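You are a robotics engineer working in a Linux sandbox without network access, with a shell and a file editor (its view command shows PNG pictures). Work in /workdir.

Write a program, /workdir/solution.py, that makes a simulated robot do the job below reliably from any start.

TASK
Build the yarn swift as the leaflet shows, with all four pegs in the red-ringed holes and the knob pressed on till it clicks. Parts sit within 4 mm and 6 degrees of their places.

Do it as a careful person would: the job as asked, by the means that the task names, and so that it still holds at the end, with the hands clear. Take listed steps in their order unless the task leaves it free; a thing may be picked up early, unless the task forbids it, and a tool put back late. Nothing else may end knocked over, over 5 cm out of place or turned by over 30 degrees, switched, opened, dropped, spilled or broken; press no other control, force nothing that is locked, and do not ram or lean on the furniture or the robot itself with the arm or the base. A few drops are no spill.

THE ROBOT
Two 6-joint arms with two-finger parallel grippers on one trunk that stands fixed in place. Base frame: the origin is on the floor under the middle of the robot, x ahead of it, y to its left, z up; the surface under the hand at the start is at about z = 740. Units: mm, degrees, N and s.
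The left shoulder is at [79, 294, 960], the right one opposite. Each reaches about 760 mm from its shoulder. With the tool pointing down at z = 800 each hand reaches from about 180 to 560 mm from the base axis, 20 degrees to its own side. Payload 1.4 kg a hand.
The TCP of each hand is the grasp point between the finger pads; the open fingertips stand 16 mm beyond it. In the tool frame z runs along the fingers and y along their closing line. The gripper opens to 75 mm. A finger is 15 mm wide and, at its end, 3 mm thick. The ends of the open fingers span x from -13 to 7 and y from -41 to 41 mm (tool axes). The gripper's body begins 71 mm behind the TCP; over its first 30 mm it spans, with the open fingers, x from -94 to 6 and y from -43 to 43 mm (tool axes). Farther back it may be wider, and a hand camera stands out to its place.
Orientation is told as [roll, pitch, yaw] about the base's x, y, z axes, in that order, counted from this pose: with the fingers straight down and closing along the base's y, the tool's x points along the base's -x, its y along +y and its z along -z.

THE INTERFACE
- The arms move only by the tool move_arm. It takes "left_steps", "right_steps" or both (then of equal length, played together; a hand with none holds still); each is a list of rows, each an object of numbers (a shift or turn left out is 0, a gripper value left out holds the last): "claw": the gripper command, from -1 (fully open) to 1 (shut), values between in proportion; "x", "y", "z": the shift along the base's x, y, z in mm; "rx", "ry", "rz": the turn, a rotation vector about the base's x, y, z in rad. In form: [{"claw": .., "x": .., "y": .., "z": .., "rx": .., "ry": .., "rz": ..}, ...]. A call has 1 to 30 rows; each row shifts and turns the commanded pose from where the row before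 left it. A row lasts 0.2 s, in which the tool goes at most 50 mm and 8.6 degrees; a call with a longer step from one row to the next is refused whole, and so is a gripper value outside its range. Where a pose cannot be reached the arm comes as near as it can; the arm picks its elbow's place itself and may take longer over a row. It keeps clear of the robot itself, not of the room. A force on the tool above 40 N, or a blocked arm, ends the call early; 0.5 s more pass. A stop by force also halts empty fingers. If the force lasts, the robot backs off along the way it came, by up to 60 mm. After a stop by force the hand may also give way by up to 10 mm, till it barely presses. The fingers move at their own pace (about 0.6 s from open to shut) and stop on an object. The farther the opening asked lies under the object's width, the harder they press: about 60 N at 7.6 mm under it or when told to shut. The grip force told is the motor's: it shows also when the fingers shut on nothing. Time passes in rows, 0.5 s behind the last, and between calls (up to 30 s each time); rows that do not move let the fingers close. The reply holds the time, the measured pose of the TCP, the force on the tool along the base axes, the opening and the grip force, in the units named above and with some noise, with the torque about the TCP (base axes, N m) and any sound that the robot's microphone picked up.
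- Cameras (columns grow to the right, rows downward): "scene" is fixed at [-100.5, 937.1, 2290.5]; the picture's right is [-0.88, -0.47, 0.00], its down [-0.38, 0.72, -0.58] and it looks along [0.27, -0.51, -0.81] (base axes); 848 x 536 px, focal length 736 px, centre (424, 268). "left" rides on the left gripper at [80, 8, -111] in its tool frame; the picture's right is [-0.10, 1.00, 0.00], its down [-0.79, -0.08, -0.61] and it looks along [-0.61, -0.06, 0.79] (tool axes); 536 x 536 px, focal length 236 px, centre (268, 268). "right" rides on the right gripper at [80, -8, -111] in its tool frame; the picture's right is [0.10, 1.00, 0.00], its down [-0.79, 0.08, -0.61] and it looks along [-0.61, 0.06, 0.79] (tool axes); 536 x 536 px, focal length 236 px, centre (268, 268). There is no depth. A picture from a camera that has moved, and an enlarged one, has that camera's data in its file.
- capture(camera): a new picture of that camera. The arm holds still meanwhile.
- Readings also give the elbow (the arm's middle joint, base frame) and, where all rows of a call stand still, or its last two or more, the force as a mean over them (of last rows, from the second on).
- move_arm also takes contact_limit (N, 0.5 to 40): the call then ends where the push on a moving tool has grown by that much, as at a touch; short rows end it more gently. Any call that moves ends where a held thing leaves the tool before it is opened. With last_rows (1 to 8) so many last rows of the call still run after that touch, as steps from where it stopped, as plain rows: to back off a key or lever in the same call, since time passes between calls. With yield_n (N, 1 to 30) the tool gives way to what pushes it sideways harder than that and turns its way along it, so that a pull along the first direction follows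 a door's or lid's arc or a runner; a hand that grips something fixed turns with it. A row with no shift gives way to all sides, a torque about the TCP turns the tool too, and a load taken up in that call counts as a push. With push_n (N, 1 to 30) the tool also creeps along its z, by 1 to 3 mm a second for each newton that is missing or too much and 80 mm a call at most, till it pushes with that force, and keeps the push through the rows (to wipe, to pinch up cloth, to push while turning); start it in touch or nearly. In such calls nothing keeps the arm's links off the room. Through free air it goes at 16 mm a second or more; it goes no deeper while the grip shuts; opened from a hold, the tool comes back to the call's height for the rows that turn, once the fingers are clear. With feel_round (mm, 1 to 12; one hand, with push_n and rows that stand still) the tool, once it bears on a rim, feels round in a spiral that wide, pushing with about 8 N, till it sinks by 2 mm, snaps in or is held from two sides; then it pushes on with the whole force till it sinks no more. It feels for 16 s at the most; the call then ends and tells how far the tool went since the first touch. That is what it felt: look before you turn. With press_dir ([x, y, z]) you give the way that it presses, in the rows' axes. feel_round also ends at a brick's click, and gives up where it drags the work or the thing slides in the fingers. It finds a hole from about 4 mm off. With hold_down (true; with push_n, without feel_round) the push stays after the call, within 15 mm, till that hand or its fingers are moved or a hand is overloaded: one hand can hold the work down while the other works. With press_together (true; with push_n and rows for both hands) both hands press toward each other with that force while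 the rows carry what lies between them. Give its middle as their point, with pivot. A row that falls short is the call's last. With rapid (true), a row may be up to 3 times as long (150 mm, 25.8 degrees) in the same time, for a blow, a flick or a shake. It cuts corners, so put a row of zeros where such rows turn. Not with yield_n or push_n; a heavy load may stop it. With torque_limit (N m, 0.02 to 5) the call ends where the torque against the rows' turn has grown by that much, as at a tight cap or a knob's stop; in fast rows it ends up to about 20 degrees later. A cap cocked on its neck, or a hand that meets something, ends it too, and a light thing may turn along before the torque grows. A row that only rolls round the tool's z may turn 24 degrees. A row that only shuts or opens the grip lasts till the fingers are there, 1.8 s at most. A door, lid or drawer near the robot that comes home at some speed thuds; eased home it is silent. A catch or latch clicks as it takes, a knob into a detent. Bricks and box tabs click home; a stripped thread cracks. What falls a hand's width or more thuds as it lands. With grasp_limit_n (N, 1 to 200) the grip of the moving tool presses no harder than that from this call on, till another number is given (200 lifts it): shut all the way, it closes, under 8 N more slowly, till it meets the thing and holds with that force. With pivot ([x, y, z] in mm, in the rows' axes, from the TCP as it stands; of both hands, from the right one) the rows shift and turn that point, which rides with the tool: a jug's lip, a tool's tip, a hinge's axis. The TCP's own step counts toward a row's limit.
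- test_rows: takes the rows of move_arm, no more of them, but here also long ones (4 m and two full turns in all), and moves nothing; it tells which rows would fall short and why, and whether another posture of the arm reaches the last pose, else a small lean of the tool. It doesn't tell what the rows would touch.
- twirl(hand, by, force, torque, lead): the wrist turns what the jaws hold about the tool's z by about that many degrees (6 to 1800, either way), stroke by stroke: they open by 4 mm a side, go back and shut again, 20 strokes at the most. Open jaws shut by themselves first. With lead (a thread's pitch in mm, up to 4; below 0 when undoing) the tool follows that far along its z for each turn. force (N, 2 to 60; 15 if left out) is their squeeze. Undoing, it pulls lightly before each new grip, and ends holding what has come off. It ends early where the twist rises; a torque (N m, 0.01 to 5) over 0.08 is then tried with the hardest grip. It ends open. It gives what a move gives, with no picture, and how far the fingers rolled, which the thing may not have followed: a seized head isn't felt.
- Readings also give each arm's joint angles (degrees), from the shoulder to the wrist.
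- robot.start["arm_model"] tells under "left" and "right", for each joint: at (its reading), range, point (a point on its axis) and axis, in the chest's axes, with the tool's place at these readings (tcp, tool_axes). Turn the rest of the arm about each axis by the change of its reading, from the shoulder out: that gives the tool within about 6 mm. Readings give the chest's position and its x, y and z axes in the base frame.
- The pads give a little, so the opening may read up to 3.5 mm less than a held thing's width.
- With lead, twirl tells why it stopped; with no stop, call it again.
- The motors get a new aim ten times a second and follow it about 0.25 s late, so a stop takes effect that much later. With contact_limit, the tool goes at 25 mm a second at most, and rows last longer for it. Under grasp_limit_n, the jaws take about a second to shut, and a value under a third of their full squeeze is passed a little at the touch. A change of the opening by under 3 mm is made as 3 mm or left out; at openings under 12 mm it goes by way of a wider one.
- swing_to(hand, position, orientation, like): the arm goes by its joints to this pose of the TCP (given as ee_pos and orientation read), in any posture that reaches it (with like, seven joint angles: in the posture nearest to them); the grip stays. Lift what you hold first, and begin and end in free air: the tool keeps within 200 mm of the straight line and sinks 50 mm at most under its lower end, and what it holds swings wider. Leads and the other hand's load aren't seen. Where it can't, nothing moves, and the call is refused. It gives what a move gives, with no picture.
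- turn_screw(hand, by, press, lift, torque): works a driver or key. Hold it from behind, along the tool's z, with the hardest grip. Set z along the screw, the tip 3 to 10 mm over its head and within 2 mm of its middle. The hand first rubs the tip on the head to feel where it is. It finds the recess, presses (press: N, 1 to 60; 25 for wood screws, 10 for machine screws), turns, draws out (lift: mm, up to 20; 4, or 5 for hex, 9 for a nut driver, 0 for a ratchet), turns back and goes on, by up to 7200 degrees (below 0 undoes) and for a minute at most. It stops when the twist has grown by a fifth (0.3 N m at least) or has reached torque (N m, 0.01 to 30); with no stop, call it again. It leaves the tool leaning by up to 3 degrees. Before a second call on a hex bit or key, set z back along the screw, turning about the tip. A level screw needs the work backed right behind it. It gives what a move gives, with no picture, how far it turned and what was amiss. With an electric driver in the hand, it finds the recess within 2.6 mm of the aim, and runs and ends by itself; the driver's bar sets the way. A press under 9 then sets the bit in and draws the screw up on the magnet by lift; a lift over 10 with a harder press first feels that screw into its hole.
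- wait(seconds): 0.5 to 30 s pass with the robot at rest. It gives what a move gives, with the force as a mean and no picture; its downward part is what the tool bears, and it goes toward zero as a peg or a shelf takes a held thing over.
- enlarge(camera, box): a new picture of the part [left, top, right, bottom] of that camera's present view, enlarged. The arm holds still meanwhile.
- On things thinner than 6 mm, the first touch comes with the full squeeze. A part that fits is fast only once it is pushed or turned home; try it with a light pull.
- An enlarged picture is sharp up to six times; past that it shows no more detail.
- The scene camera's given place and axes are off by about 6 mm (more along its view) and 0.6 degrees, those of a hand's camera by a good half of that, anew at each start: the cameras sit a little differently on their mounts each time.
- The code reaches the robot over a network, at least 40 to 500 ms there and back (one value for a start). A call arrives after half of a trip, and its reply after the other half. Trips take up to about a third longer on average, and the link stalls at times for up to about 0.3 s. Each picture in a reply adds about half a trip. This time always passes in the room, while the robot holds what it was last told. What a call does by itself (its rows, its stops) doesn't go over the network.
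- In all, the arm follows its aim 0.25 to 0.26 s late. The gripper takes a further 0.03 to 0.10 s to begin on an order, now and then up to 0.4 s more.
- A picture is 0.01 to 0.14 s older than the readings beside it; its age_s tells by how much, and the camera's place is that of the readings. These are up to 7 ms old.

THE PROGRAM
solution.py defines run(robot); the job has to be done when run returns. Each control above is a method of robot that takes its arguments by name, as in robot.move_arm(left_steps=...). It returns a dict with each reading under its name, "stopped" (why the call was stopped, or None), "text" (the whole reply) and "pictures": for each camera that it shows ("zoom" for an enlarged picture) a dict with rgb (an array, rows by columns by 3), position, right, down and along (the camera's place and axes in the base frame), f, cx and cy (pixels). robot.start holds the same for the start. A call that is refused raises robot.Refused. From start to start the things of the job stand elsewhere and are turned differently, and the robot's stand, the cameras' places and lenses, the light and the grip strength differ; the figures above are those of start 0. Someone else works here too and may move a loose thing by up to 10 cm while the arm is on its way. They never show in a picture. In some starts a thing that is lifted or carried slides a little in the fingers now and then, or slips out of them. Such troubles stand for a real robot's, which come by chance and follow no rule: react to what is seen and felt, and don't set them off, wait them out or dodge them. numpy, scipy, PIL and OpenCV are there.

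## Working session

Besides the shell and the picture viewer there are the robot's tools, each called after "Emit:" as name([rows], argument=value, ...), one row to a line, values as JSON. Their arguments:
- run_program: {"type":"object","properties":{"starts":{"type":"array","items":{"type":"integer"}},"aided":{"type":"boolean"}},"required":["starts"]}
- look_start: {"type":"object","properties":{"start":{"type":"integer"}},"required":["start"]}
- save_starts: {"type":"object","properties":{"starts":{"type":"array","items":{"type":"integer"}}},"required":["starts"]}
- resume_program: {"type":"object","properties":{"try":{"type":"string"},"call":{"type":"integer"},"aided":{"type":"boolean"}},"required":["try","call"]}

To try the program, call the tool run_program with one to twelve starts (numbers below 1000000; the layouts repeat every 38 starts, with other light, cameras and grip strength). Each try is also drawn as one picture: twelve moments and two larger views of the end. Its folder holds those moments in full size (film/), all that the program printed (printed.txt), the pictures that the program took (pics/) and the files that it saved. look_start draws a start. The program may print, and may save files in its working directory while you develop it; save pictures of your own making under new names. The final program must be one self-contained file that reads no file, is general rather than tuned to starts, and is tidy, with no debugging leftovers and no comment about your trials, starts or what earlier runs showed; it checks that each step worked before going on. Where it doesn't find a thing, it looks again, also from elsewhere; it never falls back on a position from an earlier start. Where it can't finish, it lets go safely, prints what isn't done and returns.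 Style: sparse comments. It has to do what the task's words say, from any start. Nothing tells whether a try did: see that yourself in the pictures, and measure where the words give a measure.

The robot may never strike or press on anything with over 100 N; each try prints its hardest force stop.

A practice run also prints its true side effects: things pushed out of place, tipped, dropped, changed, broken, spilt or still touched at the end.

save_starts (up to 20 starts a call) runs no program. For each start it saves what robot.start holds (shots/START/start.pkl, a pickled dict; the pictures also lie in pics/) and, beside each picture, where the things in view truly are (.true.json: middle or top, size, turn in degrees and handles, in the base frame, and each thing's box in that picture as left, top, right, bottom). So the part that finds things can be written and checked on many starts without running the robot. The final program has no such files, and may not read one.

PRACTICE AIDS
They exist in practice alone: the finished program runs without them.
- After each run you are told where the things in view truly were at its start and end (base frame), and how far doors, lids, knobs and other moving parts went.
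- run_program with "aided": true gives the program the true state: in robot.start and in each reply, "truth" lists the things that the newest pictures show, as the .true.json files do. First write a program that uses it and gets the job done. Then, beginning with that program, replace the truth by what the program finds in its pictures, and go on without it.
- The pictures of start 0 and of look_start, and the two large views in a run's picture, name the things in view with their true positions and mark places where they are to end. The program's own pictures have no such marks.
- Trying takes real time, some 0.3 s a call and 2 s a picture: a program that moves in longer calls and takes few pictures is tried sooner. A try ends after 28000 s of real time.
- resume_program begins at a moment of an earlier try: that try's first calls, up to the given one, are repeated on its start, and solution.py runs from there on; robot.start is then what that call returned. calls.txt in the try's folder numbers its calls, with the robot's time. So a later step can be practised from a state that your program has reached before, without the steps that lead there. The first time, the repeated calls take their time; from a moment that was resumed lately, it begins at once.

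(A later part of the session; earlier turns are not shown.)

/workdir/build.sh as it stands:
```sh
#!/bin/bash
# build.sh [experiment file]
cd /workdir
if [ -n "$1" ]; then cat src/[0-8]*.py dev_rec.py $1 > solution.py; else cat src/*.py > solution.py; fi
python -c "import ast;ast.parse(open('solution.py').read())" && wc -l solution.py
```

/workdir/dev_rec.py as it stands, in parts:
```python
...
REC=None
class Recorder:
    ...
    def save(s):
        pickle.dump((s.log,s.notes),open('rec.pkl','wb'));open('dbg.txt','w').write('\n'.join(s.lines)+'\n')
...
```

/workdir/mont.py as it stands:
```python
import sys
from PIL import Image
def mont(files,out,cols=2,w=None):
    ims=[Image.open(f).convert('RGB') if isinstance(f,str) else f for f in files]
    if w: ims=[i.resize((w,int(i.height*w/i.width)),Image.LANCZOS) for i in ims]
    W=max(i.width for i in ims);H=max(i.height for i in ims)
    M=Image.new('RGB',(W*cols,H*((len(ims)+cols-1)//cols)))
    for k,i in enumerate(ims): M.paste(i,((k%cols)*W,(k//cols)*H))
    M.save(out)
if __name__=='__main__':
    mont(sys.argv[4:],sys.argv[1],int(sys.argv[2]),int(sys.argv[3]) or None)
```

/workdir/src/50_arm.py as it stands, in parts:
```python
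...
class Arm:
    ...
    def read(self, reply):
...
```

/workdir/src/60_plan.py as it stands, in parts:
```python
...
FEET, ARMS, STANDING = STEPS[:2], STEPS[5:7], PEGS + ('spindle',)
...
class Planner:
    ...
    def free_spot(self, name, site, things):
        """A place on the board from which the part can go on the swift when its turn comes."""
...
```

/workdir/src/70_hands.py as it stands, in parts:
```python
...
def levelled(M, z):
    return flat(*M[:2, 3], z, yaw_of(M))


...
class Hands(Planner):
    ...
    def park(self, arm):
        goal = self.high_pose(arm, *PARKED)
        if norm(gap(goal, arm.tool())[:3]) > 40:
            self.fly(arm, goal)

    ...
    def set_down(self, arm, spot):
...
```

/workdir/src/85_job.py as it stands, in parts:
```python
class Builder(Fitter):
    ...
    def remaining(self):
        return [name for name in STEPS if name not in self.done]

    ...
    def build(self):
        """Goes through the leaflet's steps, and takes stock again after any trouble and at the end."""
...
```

```bash
cd /workdir && cat src/85_job.py dev_rec.py dev.py lg.sh sh.py t21.py; cat o1.txt o2.txt
```

```text
class Builder(Fitter):
    def __init__(self, robot):
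        super().__init__(Rig(robot, flat(430, 20, 746)))
        self.site, self.holes, self.clicked = None, {}, False

    def take_stock(self):
        """Looks at everything from above, and from more places if something is missing."""
        views, missing = [], ['board']
        for places in SURVEYS:
            views += self.look_around(places)
            if not views:
                continue
            if not self.things:
                middle = Survey(views).board_middle()
                self.rig.cal.recentre(middle)
                for view in views:
                    view.C = shifted(view.C, -middle)
                    view.screens = [placed(solid, flat(*-middle)) for solid in view.screens]
            missing = self.identify(Survey(views, [placed(box((0, -230, 0), (10, 270, 310)), LEAFLET)]))
            dbg('STOCK', None, missing=str(missing), done=len(self.done))
            if not missing:
                return
        raise Failed('cannot find the ' + ', the '.join(missing))

    def identify(self, survey):
        """Brings the places of all things up to date; returns those that were not found."""
        if FEET[1] in self.done:
            self.find_swift(survey)
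        elif self.done:
            self.done.clear()
        held = [arm.holds for arm in self.rig.arms.values()]
        loose = [n for n in ('block',) + ARMS + FEET + ('riser', 'ring', 'knob') + STANDING if n not in self.done + held]
        for name in loose:
            if name in self.things:
                M, spread = self.expected(name)
                found = self.measure(name, survey.views, spread, M, 4)
                dbg('still ' + name, None, found)
                self.things[name] = found.M
                if found.support < .55:
                    del self.things[name]
        for name in loose:
            if name not in self.things:
                M = self.find_in_block(name, survey.views) if name in STANDING else survey.find(name, self.things)
                if M is not None:
                    self.things[name] = M
        return [name for name in loose if name not in self.things]

    def find_in_block(self, name, views):
        if 'block' not in self.things:
            return None
        for place in [IN_BLOCK[n] for n in STANDING if SHAPES[n] is SHAPES[name]]:
            M = levelled(self.things['block'], 0) @ flat(*place)
            if all(norm(M[:2, 3] - self.things[n][:2, 3]) > 20 for n in STANDING if n in self.things):
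                found = self.measure(name, views, UPRIGHT, M, 3)
                dbg('in block ' + name, None, found)
                if found.support > .4:
                    return found.M
        return None

    def find_swift(self, survey):
        """Measures what is built, and whether the pegs and the part that was put on last are seated."""
        views, before = survey.views, self.things[FEET[1]]
        found = self.measure(FEET[1], views, LEVEL, levelled(before, 0), 4)
        others = {n: M for n, M in self.things.items() if n not in self.done}
        for M in survey.candidates('dark', SHAPES[FEET[1]].size, others, 3) if found.support < .55 else ():
            start = flat(*M[:2, 3], 0, yaw_of(before) + wrap(yaw_of(M) - yaw_of(before), 90))
            found = max(found, survey.settled(FEET[1], start, []), key=lambda f: f.support)
        dbg('swift', None, found, moved=gap(found.M, before) * [1, 1, 1, 57, 57, 57])
        self.move_along(self.done, levelled(found.M, 0) @ inv(levelled(before, 0)))
        self.things[FEET[0]] = self.measure(FEET[0], views, LEVEL, levelled(self.things[FEET[0]], 0), 3).M
        for name in (n for n in ARMS if n in self.done):
            self.find_arm(name, views)
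        held = [arm.holds for arm in self.rig.arms.values()]
        for name in [n for n in self.done if n in PEGS] + [n for n in self.remaining()[:1] if n not in held]:
            if name in self.things and (name not in PEGS or name in self.holes):
                was = self.things[name]
                near = norm(was[:2, 3] - self.seat(name)[0][:2, 3]) < 30
                self.done = [n for n in self.done if n != name]
                if near and self.at_seat(name, views) and (name != 'knob' or self.clicked):
                    self.done.append(name)

    def find_arm(self, name, views):
        before = self.things[name]
        level = flat(*self.things['spindle'][:2, 3], SEATS[name][0], yaw_of(before))
        best = self.measure(name, views, ARM_PLAY, level, 4)
        for turn in sorted(np.arange(-44, 45, 2), key=abs):
            if best.support > GOOD:
                break
            best = max(best, self.measure(name, views, ARM_PLAY, level @ flat(0, 0, 0, turn), 4), key=lambda f: f.support)
        dbg('find arm', None, best, moved=gap(best.M, before) * [1, 1, 1, 57, 57, 57])
        borne = [n for n in self.done if n in PEGS and self.holes[n][0] == name]
        self.move_along([name] + borne + list(ARMS[1:]) * (name == ARMS[0] and ARMS[1] in self.done), best.M @ inv(before))

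    def remaining(self):
        return [name for name in STEPS if name not in self.done]

    def make_room(self):
        """Settles where the swift stands, and moves aside what is in the way."""
        if self.done:
            site = levelled(self.things[FEET[0]], 0)
            moves = self.clearing(site)
        else:
            site, moves = self.choose_site()
        dbg('SITE', None, at=site[:2, 3], yaw=yaw_of(site), moves=str([n for n, _ in moves]))
        for name, spot in moves:
            self.shift(name, spot)
        if not self.done:
            self.done.append(FEET[0])

    def choose_hole(self, peg):
        """Of the free red holes, the one that is hardest to reach past other pegs."""
        free = [(a, s) for a in ARMS for s in (1, -1) if (a, s) not in [self.holes[n] for n in self.done if n in PEGS]]
        near = self.things['block'][:2, 3] - [400, 0]
        self.holes[peg] = max(free, key=lambda h: norm(apply(self.things[h[0]], (h[1] * RED_HOLE, 0, 0))[:2] - near))

    def skew(self):
        """By how much the arms are turned from their place over the feet."""
        return np.mean([wrap(yaw_of(self.things[n]) - yaw_of(self.things[FEET[0]]) - SEATS[n][1], 180) for n in ARMS])

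    def turn_arms(self):
        """Takes an arm loosely between the fingers and swings it to its place."""
        turn = -np.clip(self.skew(), -25, 25)
        arm, name, grip = self.plan_swing(turn)
        dbg('SWING', None, turn=turn, hand=arm.hand, name=name, x=grip[0, 3])
        self.make_way(arm)
        self.travel(arm, shifted(self.things[name] @ grip, UP * 45), 52)
        arm.rest()
        self.update_arms(name, [arm.look()])
        start = self.things[name] @ grip
        arm.move(shifted(start, UP * 28), start, speed=50)
        self.update_arms(name, [arm.look()])
        arm.settle(self.things[name] @ grip, 2.5, 2)
        arm.claw(36)
        for _ in range(3):
            self.update_arms(name, [arm.look()])
            dbg('skew', None, skew=self.skew())
            if abs(self.skew()) < 1.2:
                break
            turns = np.linspace(0, -np.clip(self.skew(), -25, 25), 5)[1:]
            goals = [self.things[name] @ flat(0, 0, 0, t) @ grip for t in turns]
            arm.move(*goals, speed=25, free=False)
            self.move_along([n for n in self.done if n in ARMS + PEGS], goals[-1] @ inv(self.things[name] @ grip))
        arm.claw(52)
        arm.move(shifted(arm.tool(), UP * 45), speed=50)

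    def build(self):
        """Goes through the leaflet's steps, and takes stock again after any trouble and at the end."""
        for _ in range(12):
            try:
                self.take_stock()
                if not self.remaining() and abs(self.skew()) < 3:
                    return True
                self.make_room()
                for name in self.remaining():
                    if name in PEGS:
                        self.choose_hole(name)
                    self.fit_in(name)
                if abs(self.skew()) > 2:
                    self.turn_arms()
            except Failed as trouble:
                print('Trouble:', trouble)
                dbg('TROUBLE', None, e=str(trouble))
                self.back_off()
        return False

    def back_off(self):
        """Frees the hands from whatever they touch."""
        for arm in self.rig.arms.values():
            name = arm.holds
            if name and arm.opening < grip_width(name) - 5:
                self.things[name], arm.holds = arm.held(), None
            try:
                arm.relax()
                if arm.tool()[2, 3] < 190:
                    if not arm.holds:
                        arm.claw(min(arm.opening + 10, 75))
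                    arm.move(shifted(arm.tool(), UP * min(70, 205 - arm.tool()[2, 3])), speed=50, free=False)
                arm.rest()
            except Failed as trouble:
                print('Trouble:', trouble)
            if arm.holds:
                self.things[name] = arm.held()

import pickle, copy, traceback, time
REC=None
class Recorder:
    def __init__(s, robot):
        global REC; REC=s
        s.robot=robot; s.start=robot.start; s.Refused=robot.Refused; s.log=[]; s.notes=[]; s.job=None; s.lines=[]
        s.log.append(('start',{},s.strip(robot.start)))
    def strip(s,r):
        r=dict(r)
        if len(s.log)>1 and not r.get('pictures'): r.pop('truth',None)
        r['pictures']={c:{k:v for k,v in p.items() if k!='rgb'} for c,p in r.get('pictures',{}).items()}
        return r
    def __getattr__(s,name):
        def f(**k):
            t=time.time();r=getattr(s.robot,name)(**k); s.log.append((name,k,dict(s.strip(r),wall=(t,time.time(),time.process_time()))))
            for p in r.get('pictures',{}).values(): p['call']=len(s.log)-1
            if r['stopped'] or 'click' in r['text'] or 'thud' in r['text'] or 'ound' in r['text']: dbg('!!',None,text=r['text'][:200].replace('\n',' | '))
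            return r
        return f
    def save(s):
        pickle.dump((s.log,s.notes),open('rec.pkl','wb'));open('dbg.txt','w').write('\n'.join(s.lines)+'\n')
def dbg(tag,view=None,found=None,**k):
    if REC is None: return
    def f(v):
        if isinstance(v,(np.ndarray,list)): return '['+' '.join('%.2f'%x for x in np.ravel(v))+']'
        return '%.2f'%v if isinstance(v,(float,np.floating)) else str(v)
    n=dict(tag=tag,call=len(REC.log)-1,k=k)
    s='%d %s'%(n['call'],tag)
    if view is not None: n['view']=(view.picture.get('call'),view.C.copy(),view.info,view.screens);s+=' v%s%s'%(view.picture.get('call'),'' if view.info is not None else '(noloc)')
    if found is not None:
        n['M']=found.M;s+=' sup %.2f/%d'%(found.support,found.count)
        if found.marks: m=found.marks[-1];n['marks']=(m['view'].picture.get('call'),m['view'].project(apply(found.M,m['X'])).astype('f4'),m['weight'].astype('f2'))
    if REC.job is not None:
        j=REC.job;n['things']=dict(j.things);n['state']=(list(j.done),j.rig.cal.guess.copy(),j.rig.cal.x.copy(),{h:(a.q.copy(),a.aim.copy(),a.edges.copy(),a.eye,a.holds,a.grip) for h,a in j.rig.arms.items()})
    REC.notes.append(n);REC.lines.append(s+' '+' '.join(a+'='+f(v) for a,v in k.items()))
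NAMES={'lower swift foot':'lower foot','upper swift foot':'upper foot','swift spindle':'spindle','swift riser':'riser','bearing ring':'ring','lower swift arm':'lower arm','upper swift arm':'upper arm','swift knob':'knob','peg block':'block'}
def from_truth(job,tr):
    b=[t for t in tr if 'board' in t['name']][0];Bt=flat(*b['centre'][:2],746,b['yaw']+90)
    mid=np.round(apply(inv(job.rig.cal.board()),Bt[:3,3])/50)*[50,50,0];things={};pegs=list(PEGS)
    for t in tr:
        n=pegs.pop(0) if t['name']=='swift peg' else NAMES.get(t['name'])
        if n: things[n]=inv(Bt)@flat(*t['centre'][:2],t['centre'][2]-t['size'][2]/2,t['yaw'])
    return mid,things
import glob,pickle,os,re,json,time,sys
import numpy as np, cv2
from PIL import Image
from mont import mont
np.set_printoptions(precision=2,suppress=True,linewidth=170)
def load(d,rgb=True):
    log,notes=pickle.load(open(d+'/rec.pkl','rb'))
    files=sorted(glob.glob(d+'/pics/*.png'),key=lambda f:int(os.path.basename(f).split('_')[0]))
    files=[f for f in files if not os.path.basename(f).startswith('000_')]
    k=0
    for i,(n,a,r) in enumerate(log):
        for c,p in r.get('pictures',{}).items():
            if i==0: p['file']=f'{d}/pics/000_{c}.png'
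            else: p['file']=files[k];k+=1
    return log,notes
def pic(log,i,c=None):
    ps=log[i][2]['pictures'];p=dict(ps[c] if c else list(ps.values())[0])
    p['rgb']=np.array(Image.open(p['file']).convert('RGB'));return p
def src(pat='src/*.py'):
    return ''.join(open(f).read() for f in sorted(glob.glob(pat)))
def draw(f,k=0,s=2,pad=30,size=None):
    m=f.marks[k];v=m['view'];uv=v.project(m['X']@f.M[:3,:3].T+f.M[:3,3])
    lo=np.maximum(uv.min(0)-pad,0).astype(int);hi=np.minimum(uv.max(0)+pad,v.size).astype(int)
    if size: s=size/(hi-lo).max()
    im=cv2.resize(v.rgb[lo[1]:hi[1],lo[0]:hi[0]],None,fx=s,fy=s,interpolation=cv2.INTER_CUBIC)
    for p,w in zip((uv-lo)*s-.5,m['weight']): cv2.circle(im,tuple(int(x) for x in p*16),16,(0,255,0) if w>.5 else (255,0,255),-1,cv2.LINE_AA,4)
    return Image.fromarray(im)
def show(log,notes,calls,out='pics/a.png',cols=3,size=500,tag=None,crop=False):
    ims=[]
    for c in calls:
        im=pic(log,c)['rgb'];s=size/im.shape[1];lo=np.zeros(2)
        ms=[n['marks'] for n in notes if 'marks' in n and n['marks'][0]==c and (tag is None or tag in n['tag'])]
        if crop and ms:
            uv=ms[0][1];mid=(uv.min(0)+uv.max(0))/2;h=np.ptp(uv,axis=0).max()/2+15;lo=np.maximum(mid-h,0).astype(int);im=im[lo[1]:lo[1]+int(2*h),lo[0]:lo[0]+int(2*h)];s=size/max(im.shape[:2])
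        im=cv2.resize(im,None,fx=s,fy=s,interpolation=cv2.INTER_CUBIC)
        for _,uv,w in ms:
            for p,k in zip((uv-lo)*s-.5,w): cv2.circle(im,tuple(int(x) for x in p*16),14,(0,255,0) if k>.5 else (255,0,255),-1,cv2.LINE_AA,4)
        cv2.putText(im,str(c),(4,18),0,.6,(255,255,0),2);ims.append(Image.fromarray(im))
    mont(ims,out,cols)
def restore(G,d,call,log=None,notes=None):
    """job as at the last note before this call, arms read at the call"""
    if log is None: log,notes=load('runs/'+d)
    class R: pass
    r=R();r.start=log[0][2];j=G['Builder'](r);n=[n for n in notes if n['call']<call and 'state' in n][-1]
    j.things=dict(n['things']);j.done,j.rig.cal.guess,j.rig.cal.x,arms=n['state']
    for h,a in j.rig.arms.items():
        a.q,a.aim,a.edges,a.eye,a.holds,a.grip=arms[h][:6]
        for i in range(max(n['call']-8,0),call+1):
            if h+'_ee_pos' in log[i][2]: a.read(log[i][2])
    return j
def survey(G,d):
    """survey views (recentred by truth), true things, and the shift used"""
    log,notes=load('runs/'+d);views=[]
    k=[i for i,n in enumerate(notes) if n['tag']=='truth'][0]
    a,b=notes[k-1]['state'],notes[k]['state']
    B0=a[1]@G['pose'](G['rot'](a[2][3:6]*np.pi/180),a[2][:3]);mid=(np.linalg.inv(B0)@b[1])[:3,3]
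    fin=[n for n in notes if n['tag']=='fingers']
    j=restore(G,d,notes[k]['call']+1,log,notes)
    for n in notes[:k]:
        if n['tag']=='survey' and n['view'][2] is not None:
            c,C,info,_=n['view'];p=pic(log,c);h=list(log[c][2]['pictures'])[0]
            v=G['View'](p,G['shifted'](C,-mid),h);v.info=info;arm=j.rig.arms[h];arm.opening=75;v.screens=arm.screens(v.C);views.append(v)
    j.things=dict(notes[k]['things'])
    return j,views,mid
#!/usr/bin/env python
import sys,re
a=sys.argv
for l in open(f'/workdir/runs/{a[1]}/dbg.txt'):
    c=l.split()[0] if l.strip() else ''
    if c.isdigit() and int(a[2])<=int(c)<=int(a[3]) and not(len(a)>4 and a[4] and re.search(a[4],l)):
        l=re.sub(r' slid=.*','',l.rstrip());l=re.sub(r'-?0\.00\b','0',l);l=re.sub(r'(?<![0-9])0\.','.',l);print(l[:int(a[5]) if len(a)>5 else 130])
from dev import *
import argparse
p=argparse.ArgumentParser();p.add_argument('d');p.add_argument('calls',nargs='*',type=int);p.add_argument('-t');p.add_argument('-c',action='store_true');p.add_argument('-s',type=int,default=500);p.add_argument('-n',type=int,default=3)
a=p.parse_args();log,notes=load('runs/'+a.d);show(log,notes,a.calls,tag=a.t,crop=a.c,size=a.s,cols=a.n)
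from t20 import *
for k in map(int,sys.argv[1:]) if sys.argv[1:] else range(26):
    P,B=setup(k);t0=time.time();site,moves=P.choose_site();seats=P.layout(site);out=['%s %d'%((B@site)[:2,3].astype(int),yaw_of(site))]
    park={h:inv(B)@tool_pose((250,s*500,965),s*35) for h,s in zip(HANDS,(1,-1))}
    def go(a,T,tag):
        r=P.route(a,T);a.q=r[2][-1];zs=a.tool(np.concatenate(r))[:,2,3];return int(zs.max())
    for h,a in P.rig.arms.items(): a.q=a.joints(park[h])[0]
    def carry(n,M):
        p=P.plan(n,M)
        if not p: out.append('NOPLAN '+n);return
        p.grip=inv(P.things[n]@rolled(n,p.roll))@p.pick
        if p.roll: out.append('roll%d'%p.roll)
        a=p.arm;a.opening=grip_width(n)+14
        try:
            go(a,shifted(p.pick,UP*50),'');a.q=a.joints(shifted(p.pick,UP*25))[0];a.holds,a.grip=n,inv(p.grip);a.opening-=14
            poses,c=P.pose_costs(a,n,p.grip[None],M,P.things,True,-2);T=poses[c[:,0].argmin(),0]
            top=max(94-M[2,3],0) if n in('riser','ring')+ARMS else 25
            z=go(a,shifted(T,UP*(top+30)),'');out.append(f'{a.hand[0]}{p.cost:.0f}')
            a.holds=None;P.things[n]=M;a.q=a.joints(shifted(T,UP*60))[0];a.opening+=14;go(a,park[a.hand],'')
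        except Failed as e: out.append(f'{n}:{e}');a.holds=None;P.things[n]=M;a.q=a.joints(park[a.hand])[0]
    for n,M in moves: out.append(n+'>');carry(n,M)
    out.append('|')
    for n in STEPS:
        if n!='lower foot': carry(n,seats[n])
        P.done.append(n)
    a,n,g=P.plan_swing(6);out.append('sw %s %d'%(a.hand[0],g[0,3]))
    print(k,'%.0fs'%(time.time()-t0),' '.join(out),flush=True)
0 11s [400 -40] 150 lower foot> l2 | l1 r0 l4 l4 l1 r1 r2 r1 r0 r0 l2 sw r 205
1 14s [385 -20] 89 lower foot> r3 | l4 r0 l4 l6 l1 r1 r2 r0 r0 r0 l2 sw l 109
2 14s [400 -20] 74 knob> l0 lower foot> r0 | l3 r0 l4 l4 l0 r1 r4 r1 r0 r0 l2 sw r 109
3 13s [400 -60] 59 upper arm> r1 lower foot> r2 | l3 r0 l5 l4 l1 r1 r2 r1 r0 r0 l3 sw r -204
4 11s [415 -20] 89 lower foot> l3 | l4 r0 l5 l5 l1 r1 NOPLAN peg 1 r1 r0 r0 l2 sw l 109
5 17s [400 -80] 104 upper arm> r0 lower foot> r0 | l3 r0 r5 l4 l1 r0 r2 r1 r0 r0 l2 sw l -204
6 13s [400 100] 104 knob> l0 lower foot> l1 | l5 r1 l5 l4 l0 r2 l1 l2 r1 r0 l2 sw l -204
7 15s [400 -80] 150 upper arm> r1 lower foot> r0 | l1 r0 l5 l4 l2 r1 r2 r0 r0 r0 l4 sw r 205
8 14s [400  80] 89 ring> l0 lower foot> l0 | l4 r1 l4 l4 l0 r2 l1 r1 r2 r0 l2 sw r 109
9 15s [400   0] 150 ring> l0 upper arm> roll9 r8 lower foot> l1 | l3 r0 l4 l4 l1 r2 l2 r1 r0 r0 l2 sw r 205
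10 14s [400 -60] 104 lower foot> r0 | l3 r0 l4 l5 l1 r0 r2 r2 r0 r0 l2 sw l -204
11 14s [385 -20] 104 knob> l0 lower foot> l0 | l3 r0 l4 l4 l0 r1 r2 r1 r0 r0 l2 sw l -204
12 13s [415  20] 119 lower foot> l2 | l2 r0 l4 l4 l1 r1 l2 r3 r0 r0 l2 sw l -204
13 14s [445  20] 74 ring> l0 lower foot> r2 | l3 r0 l4 l4 l1 r2 l3 r2 r1 r0 l3 sw r 109
14 14s [400 -40] 150 upper arm> r1 knob> l1 lower foot> r5 | l1 r0 l4 l6 l1 r1 r2 r1 r0 r0 l2 sw r 205
15 11s [400 -80] 104 lower foot> r1 | l2 r0 l4 l4 l1 r1 r2 r2 r0 r0 r2 sw l 109
16 19s [400   0] 150 upper arm> r0 knob> l0 lower foot> l1 | roll9 l6 r0 l4 l4 l1 r1 l2 r1 r0 r0 l2 sw r 205
17 12s [415   0] 44 lower arm> l1 lower foot> r0 | l1 r0 l4 l6 l2 r1 r2 r3 r0 r0 l3 sw r -204
18 13s [400 -40] 150 upper arm> r0 lower foot> l1 | l1 r0 l4 l6 l1 r1 r2 r1 r0 r0 l2 sw r 205
19 15s [400  20] 44 upper arm> r1 lower foot> l2 | l3 r0 l4 l5 l1 r1 l3 r2 r0 r0 l2 sw l 205
20 12s [400  80] 74 knob> l2 lower foot> l0 | l1 r1 l4 l4 l0 r2 l2 r2 r1 r0 l2 sw r 109
21 13s [400 -40] 150 upper arm> r1 lower foot> l0 | l1 r0 l5 l4 l1 r1 r2 r1 r0 r0 l2 sw r 205
22 13s [415 -40] 0 upper arm> r1 lower foot> r2 | roll9 l8 r0 l5 l4 l1 r1 r2 r1 r0 r0 l2 sw l 109
23 16s [385 -20] 14 lower foot> r0 | l3 r0 l4 l4 roll-9 l4 r1 r2 r1 r0 r0 l2 sw l 205
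24 14s [400 -20] 150 lower foot> r0 | l1 r0 l4 l4 l1 r1 r4 r1 r0 r0 l2 sw r 205
25 14s [423 -63] -89 ring> r0 | l6 r0 l4 r4 r1 r1 r3 r2 r0 r0 l3 sw l -110
```

```bash
cd /workdir && cat > src/90_run.py <<'EOF'


def run(robot):
    job = Builder(robot)
    if job.build():
        print('The swift is built.')
    else:
        job.give_up()
EOF
python - <<'EOF'
import re
s=open('/workdir/src/85_job.py').read()
s+='''
    def give_up(self):
        """Sets down what the hands hold, takes them away and tells what is not done."""
        for arm in self.rig.arms.values():
            try:
                if arm.holds:
                    self.set_down(arm, self.free_spot(arm.holds, levelled(self.things[FEET[0]], 0), self.things))
                self.park(arm)
            except Failed as trouble:
                print('Trouble:', trouble)
        print('Not done:', ', '.join(self.remaining()) or 'turning the arms to their place over the feet')
'''
open('/workdir/src/85_job.py','w').write(s)
s=open('/workdir/dev_rec.py').read()
s=s.replace("a.edges.copy()","np.r_[a.bias,a.stick]")
s=s.replace("if isinstance(v,(np.ndarray,list)): return","if isinstance(v,list) and v and isinstance(v[0],str): return str(v)\n        if isinstance(v,(np.ndarray,list)): return")
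s=s.replace("r['stopped'] or 'click' in r['text'] or 'thud' in r['text'] or 'ound' in r['text']","r['stopped'] or 'heard' in r['text'] or 'out of reach' in r['text']")
s=s.replace("s='%d %s'%(n['call'],tag)","s='%d %s'%(n['call'],tag)\n    n['time']=REC.log[-1][2].get('time')")
open('/workdir/dev_rec.py','w').write(s)
s=open('/workdir/dev.py').read()
s=s.replace("a.q,a.aim,a.edges,a.eye,a.holds,a.grip=arms[h][:6]","a.q,a.aim,e,a.eye,a.holds,a.grip=arms[h][:6];a.bias,a.stick=e[:6],e[6:]")
open('/workdir/dev.py','w').write(s)
EOF
cat > ex8.py <<'EOF'


def run(robot):
    robot = Recorder(robot)
    job = robot.job = Builder(robot)
    try:
        if job.build():
            print('The swift is built.')
        else:
            job.give_up()
    except Exception:
        print(traceback.format_exc()[-900:])
    finally:
        print('calls', len(robot.log), 'time', robot.log[-1][2].get('time'), 'cpu %.0f' % time.process_time())
        robot.save()
EOF
cat t20.py; ./build.sh ex8.py; df -h /workdir | tail -1; du -sh runs
```

```text
from dev import *
exec(src('src/[1-6]*.py'))
L=pickle.load(open('layouts.pkl','rb'))
class R: pass
def setup(k):
    r=R();r.start=pickle.load(open(f'shots/{k}/start.pkl','rb'));B,things=L[k];rig=Rig(r,B);P=Planner(rig);P.things=dict(things);return P,B
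if __name__=='__main__':
  for k in map(int,sys.argv[1:]) if sys.argv[1:] else range(26):
    P,B=setup(k);t=time.time();site=P.choose_site();S=B@site
    seats=P.layout(site);th=dict(P.things);mv=P.in_the_way(site,th);out=[]
    for n in mv: del th[n]
    for n in STEPS:
        if n in th:
            p=P.plan(n,seats[n],th);out.append('%s%.1f/%d'%(p.arm.hand[0],p.cost,round(np.arcsin(p.grip[0,2])/DEG)) if p else 'NONE')
        else: out.append('-')
        th[n]=seats[n]
    print(k,'%.0fs'%(time.time()-t),S[:2,3].astype(int),int(yaw_of(S)),'stay'*(site is P.things['lower foot']),mv,' '.join(out),flush=True)
1994 solution.py
/dev/vda        252G  3.4G   78G   5% /
1.6G	runs
```

Emit:
run_program(starts=[0,3,7,9])

```text
start 0: the program ran to its end; ended at 710 s after 459 calls; force stops 0; side effects: none; picture: runs/015_start0/film.png
truly, at the start (base frame, mm): lower swift foot middle [579.0, 205.0, 758.0], turned -80.0 degrees; upper swift foot middle [419.0, 321.0, 758.0], turned 93.0 degrees; swift spindle middle [501.0, -280.0, 795.0], turned -90.0 degrees; swift riser middle [500.0, 428.0, 761.0], turned -109.0 degrees; bearing ring middle [293.0, 317.0, 749.0], turned 81.0 degrees; lower swift arm middle [351.0, 268.0, 755.0], turned -90.0 degrees; upper swift arm middle [414.0, -361.0, 755.0], turned 84.0 degrees; swift peg middle [501.0, -180.0, 805.0], turned -90.0 degrees; swift peg middle [501.0, -230.0, 805.0], turned -90.0 degrees; swift peg middle [501.0, -330.0, 805.0], turned -90.0 degrees; swift peg middle [501.0, -380.0, 805.0], turned -90.0 degrees; swift knob middle [494.0, 233.0, 757.0], turned -174.0 degrees; blue project board middle [481.0, 30.0, 743.0], turned -90.0 degrees; peg block middle [501.0, -280.0,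 756.0], turned -90.0 degrees
truly, at the end (base frame, mm): lower swift foot middle [412.0, -63.0, 758.0], turned 150.0 degrees; upper swift foot middle [412.0, -63.0, 758.0], turned 60.0 degrees; swift riser middle [412.0, -63.0, 785.0], turned -155.0 degrees; lower swift arm middle [413.0, -63.0, 817.0], turned 15.0 degrees; upper swift arm middle [412.0, -63.0, 817.0], turned 105.0 degrees; swift peg middle [263.0, -104.0, 865.0], turned -134.0 degrees; swift peg middle [453.0, -212.0, 865.0], turned -90.0 degrees; swift peg middle [372.0, 87.0, 864.0], turned -45.0 degrees; swift peg middle [562.0, -22.0, 865.0], turned -60.0 degrees; swift knob middle [412.0, -63.0, 840.0], turned 126.0 degrees; peg block middle [502.0, -280.0, 756.0], turned -90.0 degrees
The swift is built.
calls 460 time 709.5 cpu 72

start 3: the program ran to its end; ended at 778 s after 519 calls; force stops 0; side effects: none; picture: runs/015_start3/film.png
truly, at the start (base frame, mm): lower swift foot middle [519.0, -4.0, 758.0], turned 91.0 degrees; upper swift foot middle [565.0, 296.0, 758.0], turned -177.0 degrees; swift spindle middle [501.0, -280.0, 795.0], turned -90.0 degrees; swift riser middle [611.0, 434.0, 761.0], turned 167.0 degrees; bearing ring middle [512.0, 352.0, 750.0], turned -179.0 degrees; lower swift arm middle [329.0, 257.0, 755.0], turned -88.0 degrees; upper swift arm middle [351.0, -208.0, 755.0], turned -90.0 degrees; swift peg middle [501.0, -180.0, 805.0], turned -90.0 degrees; swift peg middle [501.0, -230.0, 805.0], turned -90.0 degrees; swift peg middle [501.0, -330.0, 805.0], turned -90.0 degrees; swift peg middle [501.0, -380.0, 805.0], turned -90.0 degrees; swift knob middle [574.0, 495.0, 757.0], turned -128.0 degrees; blue project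 board middle [481.0, 30.0, 743.0], turned -90.0 degrees; peg block middle [501.0, -280.0, 756.0], turned -90.0 degrees
truly, at the end (base frame, mm): lower swift foot middle [397.0, -42.0, 758.0], turned 150.0 degrees; upper swift foot middle [397.0, -42.0, 758.0], turned 60.0 degrees; swift riser middle [397.0, -41.0, 785.0], turned 78.0 degrees; lower swift arm middle [398.0, -41.0, 817.0], turned 15.0 degrees; upper swift arm middle [398.0, -41.0, 817.0], turned -75.0 degrees; swift peg middle [248.0, -82.0, 865.0], turned -105.0 degrees; swift peg middle [436.0, -190.0, 865.0], turned -90.0 degrees; swift peg middle [359.0, 109.0, 864.0], turned -31.0 degrees; swift peg middle [547.0, 0.0, 865.0], turned -59.0 degrees; swift knob middle [397.0, -41.0, 840.0], turned -143.0 degrees; peg block middle [501.0, -280.0, 756.0], turned -90.0 degrees
The swift is built.
calls 520 time 778.3 cpu 70

start 7: the program ran to its end; ended at 847 s after 557 calls; force stops 0; side effects: none; picture: runs/015_start7/film.png
truly, at the start (base frame, mm): lower swift foot middle [322.0, -169.0, 758.0], turned -100.0 degrees; upper swift foot middle [443.0, 253.0, 758.0], turned -96.0 degrees; swift spindle middle [501.0, -330.0, 795.0], turned -90.0 degrees; swift riser middle [584.0, 369.0, 761.0], turned 116.0 degrees; bearing ring middle [548.0, 116.0, 750.0], turned 149.0 degrees; lower swift arm middle [351.0, 218.0, 755.0], turned -90.0 degrees; upper swift arm middle [421.0, -177.0, 755.0], turned -86.0 degrees; swift peg middle [501.0, -230.0, 805.0], turned -90.0 degrees; swift peg middle [501.0, -280.0, 805.0], turned -90.0 degrees; swift peg middle [501.0, -380.0, 805.0], turned -90.0 degrees; swift peg middle [501.0, -430.0, 805.0], turned -90.0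 degrees; swift knob middle [410.0, 77.0, 757.0], turned 0.0 degrees; peg block middle [501.0, -330.0, 756.0], turned -90.0 degrees; blue project board middle [481.0, -20.0, 743.0], turned -90.0 degrees
truly, at the end (base frame, mm): lower swift foot middle [405.0, -87.0, 758.0], turned 150.0 degrees; upper swift foot middle [405.0, -87.0, 758.0], turned 60.0 degrees; swift riser middle [405.0, -87.0, 785.0], turned 68.0 degrees; lower swift arm middle [406.0, -88.0, 817.0], turned -165.0 degrees; upper swift arm middle [406.0, -88.0, 817.0], turned -76.0 degrees; swift peg middle [256.0, -128.0, 865.0], turned -89.0 degrees; swift peg middle [444.0, -238.0, 865.0], turned -60.0 degrees; swift peg middle [367.0, 62.0, 865.0], turned -16.0 degrees; swift peg middle [555.0, -47.0, 865.0], turned -45.0 degrees; swift knob middle [405.0, -87.0, 840.0], turned -136.0 degrees; peg block middle [501.0, -329.0, 756.0], turned -90.0 degrees
Trouble: the riser is not where it was
The swift is built.
calls 558 time 847.4 cpu 87

start 9: the program ran to its end; ended at 820 s after 408 calls; force stops 0; side effects: sw spindle is still touched; picture: runs/015_start9/film.png
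truly, at the start (base frame, mm): lower swift foot middle [508.0, 175.0, 758.0], turned -165.0 degrees; upper swift foot middle [595.0, 414.0, 758.0], turned -33.0 degrees; swift spindle middle [498.0, -221.0, 795.0], turned -90.0 degrees; swift riser middle [482.0, 540.0, 761.0], turned -17.0 degrees; bearing ring middle [421.0, 85.0, 750.0], turned 135.0 degrees; lower swift arm middle [347.0, 327.0, 755.0], turned -90.0 degrees; upper swift arm middle [610.0, -110.0, 755.0], turned -85.0 degrees; swift peg middle [498.0, -121.0, 805.0], turned -90.0 degrees; swift peg middle [498.0, -171.0, 805.0], turned -90.0 degrees; swift peg middle [498.0, -271.0, 805.0], turned -90.0 degrees; swift peg middle [498.0, -321.0, 805.0], turned -90.0 degrees; swift knob middle [455.0, 287.0, 757.0], turned -40.0 degrees; blue project board middle [478.0, 89.0, 743.0], turned -90.0 degrees; peg block middle [498.0, -221.0, 756.0], turned -90.0 degrees
truly, at the end (base frame, mm): lower swift foot middle [358.0, 1.0, 758.0], turned 150.0 degrees; upper swift foot middle [358.0, 1.0, 758.0], turned -120.0 degrees; swift spindle middle [424.0, 14.0, 895.0], turned -119.0 degrees; swift riser middle [482.0, 540.0, 761.0], turned -17.0 degrees; bearing ring middle [435.0, 370.0, 750.0], turned -180.0 degrees; lower swift arm middle [347.0, 327.0, 755.0], turned -90.0 degrees; upper swift arm middle [610.0, -110.0, 755.0], turned -85.0 degrees; swift peg middle [498.0, -121.0, 805.0], turned -90.0 degrees; swift peg middle [498.0, -171.0, 805.0], turned -90.0 degrees; swift peg middle [498.0, -271.0, 805.0], turned -90.0 degrees; swift peg middle [498.0, -321.0, 805.0], turned -90.0 degrees; swift knob middle [455.0, 287.0, 757.0], turned -40.0 degrees; blue project board middle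 [478.0, 89.0, 743.0], turned -90.0 degrees; peg block middle [498.0, -221.0, 756.0], turned -90.0 degrees; swift leaflet middle [828.0, 39.0, 873.0], turned -94.0 degrees
Trouble: cannot find the upper arm, the riser
Trouble: the upper foot is not where it was
Trouble: the upper foot is not where it was
Trouble: the upper foot is not where it was
Trouble: the upper foot is not where it was
Trouble: the upper foot is not where it was
Trouble: the upper foot is not where it was
Trouble: the upper foot is not where it was
Trouble: the upper foot is not where it was
Trouble: the upper foot is not where it was
Trouble: the upper foot is not where it was
Trouble: the upper foot is not where it was
Trouble: the hand cannot bring the spindle to its place
Not done: spindle, riser, ring, lower arm, upper arm, peg 1, peg 2, peg 3, peg 4, knob
calls 409 time 819.9 cpu 152
```

View /workdir/runs/015_start0/film.png

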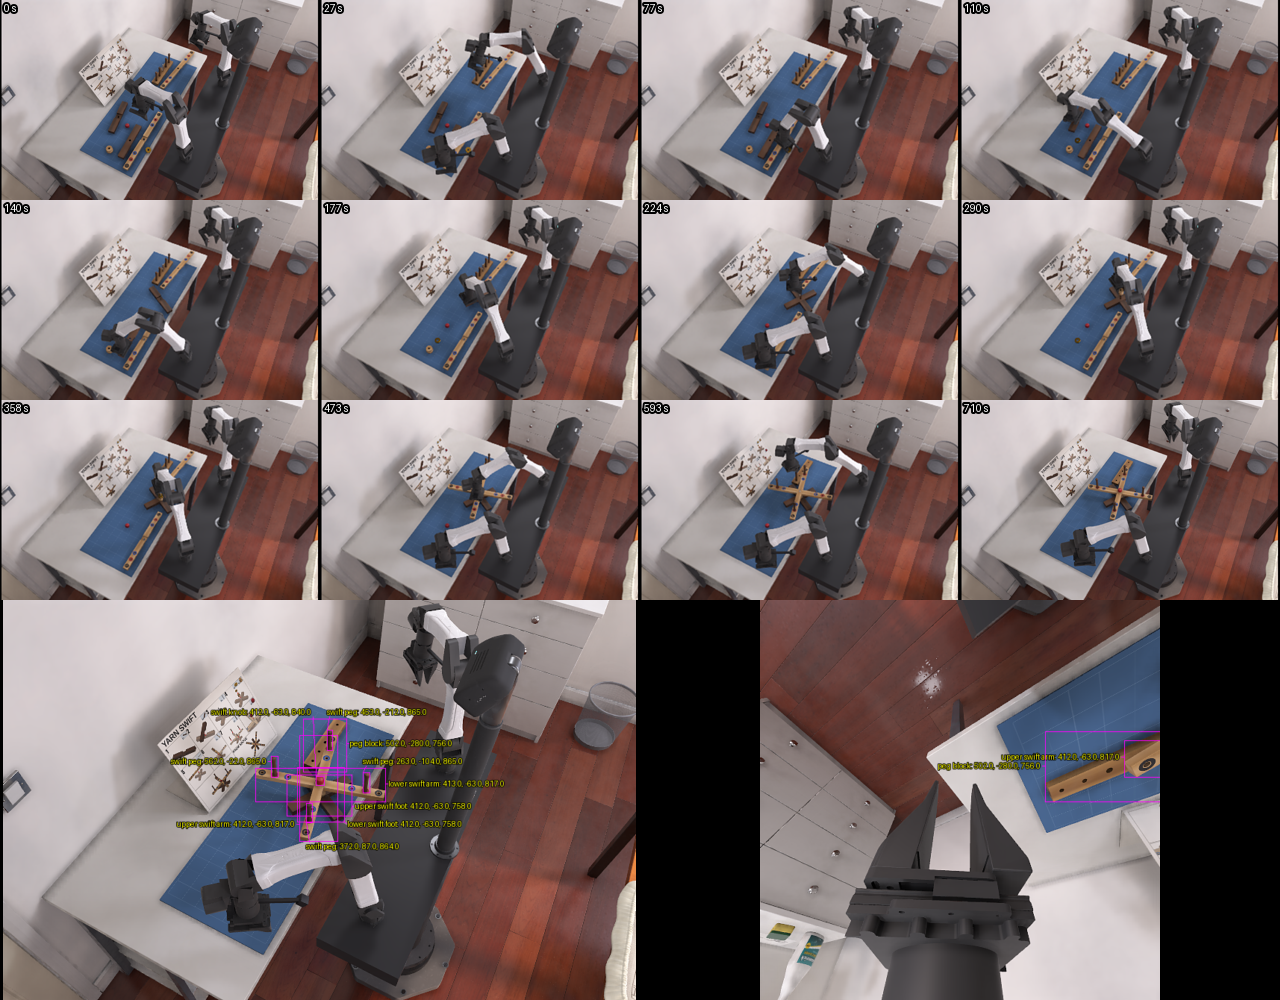

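```bash
cd /workdir; ./lg.sh 015_start9 0 230 'survey|rest|held|twin|hover|trim|over|at grip' 150 | head -120
```

```text
10 fingers support=.84 off=[1.46 -1.23 .18]
19 fingers support=.83 off=[2.32 -.68 2.68]
20 candidate block at=[-81.19 257.81 0] yaw=90.36 sup=.30 score=.30
20 candidate block at=[131.81 -292.25 -.03] yaw=95.62 sup=.41 score=.41
20 candidate block at=[20.03 -309.63 -.02] yaw=90.03 sup=.64 score=.64
20 candidate lower arm at=[-79.70 237.81 .04] yaw=89.98 sup=.69 score=.69
20 candidate lower arm at=[-79.49 458.08 .03] yaw=89.92 sup=.32 score=.32
20 candidate lower arm at=[139.67 -200.22 .02] yaw=86.45 sup=.35 score=.35
20 candidate upper arm at=[140.06 -194.17 .03] yaw=86.55 sup=.35 score=.35
20 candidate upper arm at=[176.51 113.77 .02] yaw=14.59 sup=.27 score=.27
20 candidate upper arm at=[259.84 276.34 -5.99] yaw=150.34 sup=.22 score=.22
20 candidate lower foot at=[80.20 85.68 -.05] yaw=15.27 sup=.66 score=.66
20 candidate lower foot at=[167.99 325.02 -.02] yaw=146.97 sup=.54 score=.54
20 candidate lower foot at=[195.94 114.58 -5.88] yaw=14.53 sup=.35 score=.35
20 candidate upper foot at=[168.07 324.90 -.03] yaw=146.96 sup=.69 score=.69
20 candidate upper foot at=[251.28 290.73 -6.00] yaw=162.62 sup=.23 score=.23
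20 candidate upper foot at=[201.18 266.35 -6.00] yaw=128.39 sup=.22 score=.22
20 candidate riser at=[45.70 444.09 0] yaw=0 sup=.38 score=.38
20 candidate riser at=[125.88 -381.34 0] yaw=0 sup=.35 score=.35
20 candidate riser at=[150.63 5.25 -.01] yaw=0 sup=.37 score=.37
20 candidate ring at=[-6.75 -4.22 -.02] yaw=0 sup=.57 score=.57
20 candidate ring at=[268.43 -269.64 -6.00] yaw=0 sup=.18 score=.18
20 candidate ring at=[216.31 252.31 -6.00] yaw=0 sup=.24 score=.24
20 candidate knob at=[28.06 197.61 -.01] yaw=0 sup=.70 score=.70
20 candidate knob at=[-166.68 267.00 0] yaw=0 sup=.30 score=.30
20 candidate knob at=[-213.49 -183.83 -5.25] yaw=-.04 sup=.37 score=.37
20 in block peg 1 sup .69/274
20 in block peg 2 sup .69/281
20 in block peg 3 sup .66/256
20 in block peg 4 sup .62/220
20 in block spindle sup .56/274
20 STOCK missing=['upper arm', 'riser'] done=0
38 still block sup .67/1363
38 still lower arm sup .67/3308
38 still lower foot sup .64/1719
38 still upper foot sup .74/985
38 still ring sup .53/343
38 still knob sup .70/256
38 still peg 1 sup .72/415
38 still peg 2 sup .71/435
38 still peg 3 sup .65/503
38 still peg 4 sup .61/406
38 still spindle sup .56/508
38 candidate upper arm at=[143.50 -198.23 .01] yaw=85.54 sup=.36 score=.36
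38 candidate upper arm at=[124.94 -199.49 -.01] yaw=97.39 sup=.39 score=.39
38 candidate upper arm at=[206.44 43.02 -6.07] yaw=89.81 sup=.24 score=.24
38 candidate riser at=[45.95 444.36 0] yaw=0 sup=.32 score=.32
38 candidate riser at=[132.15 -385.93 0] yaw=0 sup=.31 score=.31
38 candidate riser at=[152.83 -.01 .01] yaw=0 sup=.36 score=.36
38 candidate ring at=[-6.77 -4.08 0] yaw=0 sup=.53 score=.53
38 candidate ring at=[216.55 -214.64 -6.01] yaw=0 sup=.26 score=.26
38 candidate ring at=[216.28 252.18 -6.00] yaw=0 sup=.23 score=.23
38 STOCK missing=['upper arm', 'riser'] done=0
38 TROUBLE e=cannot find the upper arm, the riser
60 still block sup .67/795
60 still lower arm sup .70/1827
60 still lower foot sup .67/980
60 still upper foot sup .69/479
60 still ring sup .60/249
60 still knob sup .69/159
60 still peg 1 sup .71/260
60 still peg 2 sup .69/289
60 still peg 3 sup .66/269
60 still peg 4 sup .64/220
60 still spindle sup .57/278
60 candidate upper arm at=[140.31 -192.70 .03] yaw=86.81 sup=.36 score=.36
60 candidate upper arm at=[117.71 -199.72 .03] yaw=95.43 sup=.32 score=.32
60 candidate upper arm at=[135.59 -412.83 -.01] yaw=93.97 sup=.27 score=.27
60 candidate riser at=[55.32 451.26 0] yaw=0 sup=.62 score=.62
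60 candidate riser at=[113.73 -280.86 0] yaw=0 sup=.32 score=.32
60 candidate riser at=[126.89 -391.53 .01] yaw=0 sup=.35 score=.35
60 STOCK missing=['upper arm'] done=0
78 still block sup .67/1395
78 still lower arm sup .68/3451
78 still lower foot sup .66/1688
78 still upper foot sup .74/974
78 still riser sup .64/260
78 still ring sup .56/393
78 still knob sup .70/261
78 still peg 1 sup .71/414
78 still peg 2 sup .70/446
78 still peg 3 sup .65/519
78 still peg 4 sup .62/405
78 still spindle sup .56/510
78 candidate upper arm at=[141.52 -201.55 0] yaw=86.27 sup=.35 score=.35
78 candidate upper arm at=[120.22 -200 .03] yaw=95.92 sup=.33 score=.33
78 candidate upper arm at=[182.51 -199.04 -.02] yaw=94.85 sup=.42 score=.42
78 STOCK missing=[] done=0
78 SITE at=[-64.60 -88.64] yaw=150 moves=['ring', 'lower foot']
78 take ring hand=left cost=0 roll=0
81 loose ring v81 sup .79/172 moved=[-.15 .28 .08 -.01 -.02 0]
85 loose ring v85 sup .80/349 moved=[-.03 .04 .15 -.01 -.05 0]
86 shut opening=33.00
87 gripped v87 sup .81/134 moved=[.34 .81 .05 -.04 -.52 0] grip=[-1.15 -.05 16.52]
93 lowered miss=[-1.63 1.71 .07 .05 -.08 .15]
97 loose ring v97 sup .78/175 moved=[-.16 -.06 .12 0 -.04 0]
97 take lower foot hand=left cost=1.17 roll=0
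101 loose lower foot v101 sup .78/419 moved=[-.15 -.02 -.05 0 -.01 .06]
104 loose lower foot v104 sup .80/987 moved=[-.04 .05 -.20 .01 .03 -.01]
107 loose lower foot v107 sup .81/1140 moved=[0 0 -.26 .01 .05 0]
108 shut opening=39.60
109 gripped v109 sup .80/494 moved=[.05 .13 -.09 .12 .06 -.01] grip=[32.48 -.21 11.59]
115 lowered miss=[-.19 -1.28 -.17 -.05 -.07 -.12]
119 loose lower foot v119 sup .81/438 moved=[-.18 -.12 -.04 -.02 -.05 -.06]
119 take upper foot hand=left cost=4.16 roll=0
123 loose upper foot v123 sup .83/232 moved=[.15 .06 -.02 .01 .01 .02]
126 loose upper foot v126 sup .82/428 moved=[-.01 .03 -.03 -.01 -.02 0]
127 shut opening=39.60
128 gripped v128 sup .81/167 moved=[.74 .26 -.02 0 -.35 -.35] grip=[-80.82 -.63 39.64]
131 TRIAL upper foot
133 stand v133 sup .77/114 moved=[-.08 0 0 0 0 -.01]
135 stand v135 sup .76/114 moved=[-.01 .03 -.02 -.01 -.02 .05]
140 stand v140 sup .77/214 moved=[.14 -.11 -.03 0 0 -.07]
148 stand v148 sup .77/220 moved=[.14 -.06 -.03 .02 .03 -.05]
148 aligned parts=[.01 .36 .09]
150 stand v150 sup .78/104 moved=[-.21 .23 -.01 0 0 .05]
150 DEPTH upper foot rim=24.00 miss=[5.25 -2.97 22.73 -2.05 -4.99 -.18] own=[.08 -6.03]
151 TRIAL upper foot
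153 stand v153 sup .77/114 moved=[.07 -.04 -.01 0 0 .03]
155 stand v155 sup .76/109 moved=[-.20 .02 0 -.01 -.02 .07]Exception ignored on flushing sys.stdout:
BrokenPipeError: [Errno 32] Broken pipe
```

```bash
cd /workdir && ./lg.sh 015_start9 155 290 'survey|rest|held|twin|hover|trim|over|at grip|still' 150 | head -70; python sh.py 015_start9 $(grep survey runs/015_start9/dbg.txt | head -8 | cut -d' ' -f1) -s 370 -n 4
```

```text
155 stand v155 sup .76/109 moved=[-.20 .02 0 -.01 -.02 .07]
158 stand v158 sup .76/217 moved=[.42 -.22 -.02 .03 .05 -.16]
158 aligned parts=[.55 .33 .01]
160 stand v160 sup .79/94 moved=[-.19 .22 -.02 .01 0 .05]
160 DEPTH upper foot rim=24.00 miss=[4.79 -2.40 22.72 -1.94 -4.93 -.07] own=[.34 -5.35]
161 TRIAL upper foot
163 stand v163 sup .78/115 moved=[-.09 .06 -.01 0 -.01 .05]
165 stand v165 sup .77/111 moved=[.41 -.26 -.01 .03 .04 -.09]
167 stand v167 sup .77/218 moved=[.03 -.04 -.02 .05 .07 -.08]
167 aligned parts=[.12 .07 .08]
169 stand v169 sup .79/95 moved=[-.31 .26 -.02 0 0 .25]
169 DEPTH upper foot rim=24.00 miss=[3.62 -2.08 19.09 -1.80 -4.53 -.20] own=[.02 -4.18]
171 stand v171 sup .74/93 moved=[-.01 .11 -.01 0 0 .05]
171 DEPTH upper foot rim=24.00 miss=[1.20 -.59 13.23 -1.31 -3.83 -.26] own=[.09 -1.33]
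172 TRIAL upper foot
174 stand v174 sup .77/114 moved=[-.59 .62 -.02 .01 .01 -.17]
176 stand v176 sup .77/108 moved=[-.30 .13 -.01 -.01 -.02 .15]
179 stand v179 sup .77/192 moved=[.15 -.11 -.02 0 0 -.05]
185 stand v185 sup .75/210 moved=[0 -.04 -.02 .01 0 -.03]
190 stand v190 sup .76/210 moved=[.21 -.11 -.02 .03 .04 -.13]
190 aligned parts=[.37 .03 .01]
192 stand v192 sup .77/95 moved=[-.17 .18 -.01 0 0 .12]
192 DEPTH upper foot rim=24.00 miss=[4.91 -2.79 22.61 -1.81 -4.87 -.14] own=[.05 -5.65]
193 TRIAL upper foot
195 stand v195 sup .76/109 moved=[.14 -.16 -.01 .01 .02 .02]
197 stand v197 sup .78/108 moved=[.02 .01 -.01 .01 .01 -.06]
197 aligned parts=[.39 .18 .06]
199 stand v199 sup .76/93 moved=[-.20 .04 -.01 0 0 .06]
199 DEPTH upper foot rim=24.00 miss=[2.21 -1.37 17.55 -1.76 -4.47 -.17] own=[-.08 -2.59]
201 stand v201 sup .76/100 moved=[-2.69 1.91 -.01 .01 .01 -.12]
201 DEPTH upper foot rim=24.00 miss=[.46 -.19 4.96 -.84 -3.11 -.05] own=[.07 -.49]
203 stand v203 sup .76/112 moved=[-2.23 .30 .02 -.03 -.05 .07]
203 DEPTH upper foot rim=24.00 miss=[.44 -.67 -.27 -.17 -.23 -.40] own=[-.36 -.71]
207 stand v207 sup .69/145 moved=[.42 .02 -.01 0 -.01 -.28]
207 built upper foot v207 sup .75/240 miss=[.04 -.69 -.22 0 -.23 -.13]
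207 take spindle hand=right cost=.35 roll=0
213 loose spindle v213 sup .65/210 moved=[.12 -.35 -.01 .09 -.33 0]
216 loose spindle v216 sup .65/428 moved=[.34 .17 0 .20 -.51 0]
217 shut opening=10.90
218 gripped v218 sup .58/134 moved=[.45 .15 -.01 .24 -.17 0] grip=[.03 .51 73.32]
221 TRIAL spindle
223 stand v223 sup .42/395 moved=[-2.38 2.52 0 0 0 -.08]
223 TROUBLE e=the upper foot is not where it was
238 swift sup .76/424 moved=[-.02 .04 .20 .04 .21 .09]
238 candidate block at=[70.09 -309.58 0] yaw=89.94 sup=.74 score=.74
238 candidate block at=[70.91 -440.26 0] yaw=90.61 sup=.38 score=.38
238 candidate block at=[208.05 143.81 -6.00] yaw=90.12 sup=.24 score=.24
238 in block peg 1 sup .77/39
238 in block peg 2 sup .77/41
238 in block peg 3 sup .81/62
238 in block peg 4 sup .80/59
238 STOCK missing=[] done=2
238 SITE at=[-70.61 -86.86] yaw=-30.51 moves=[]
239 TRIAL spindle
241 stand v241 sup .35/476 moved=[7.69 8.86 0 -.01 -.02 -.12]
241 TROUBLE e=the upper foot is not where it was
256 swift sup .75/415 moved=[-.01 .05 .21 .04 .21 -.01]
256 STOCK missing=[] done=2
256 SITE at=[-70.63 -86.90] yaw=-30.50 moves=[]
257 TRIAL spindle
259 stand v259 sup .33/477 moved=[7.69 8.62 -.01 -.01 -.02 -.12]
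259 TROUBLE e=the upper foot is not where it was
274 swift sup .77/416 moved=[-.02 -.06 .20 .03 .22 .01]
274 STOCK missing=[] done=2
274 SITE at=[-70.69 -86.86] yaw=-30.48 moves=[]
275 TRIAL spindle
277 stand v277 sup .33/447 moved=[-2.25 2.58 0 0 0 -.15]
277 TROUBLE e=the upper foot is not where it was
```

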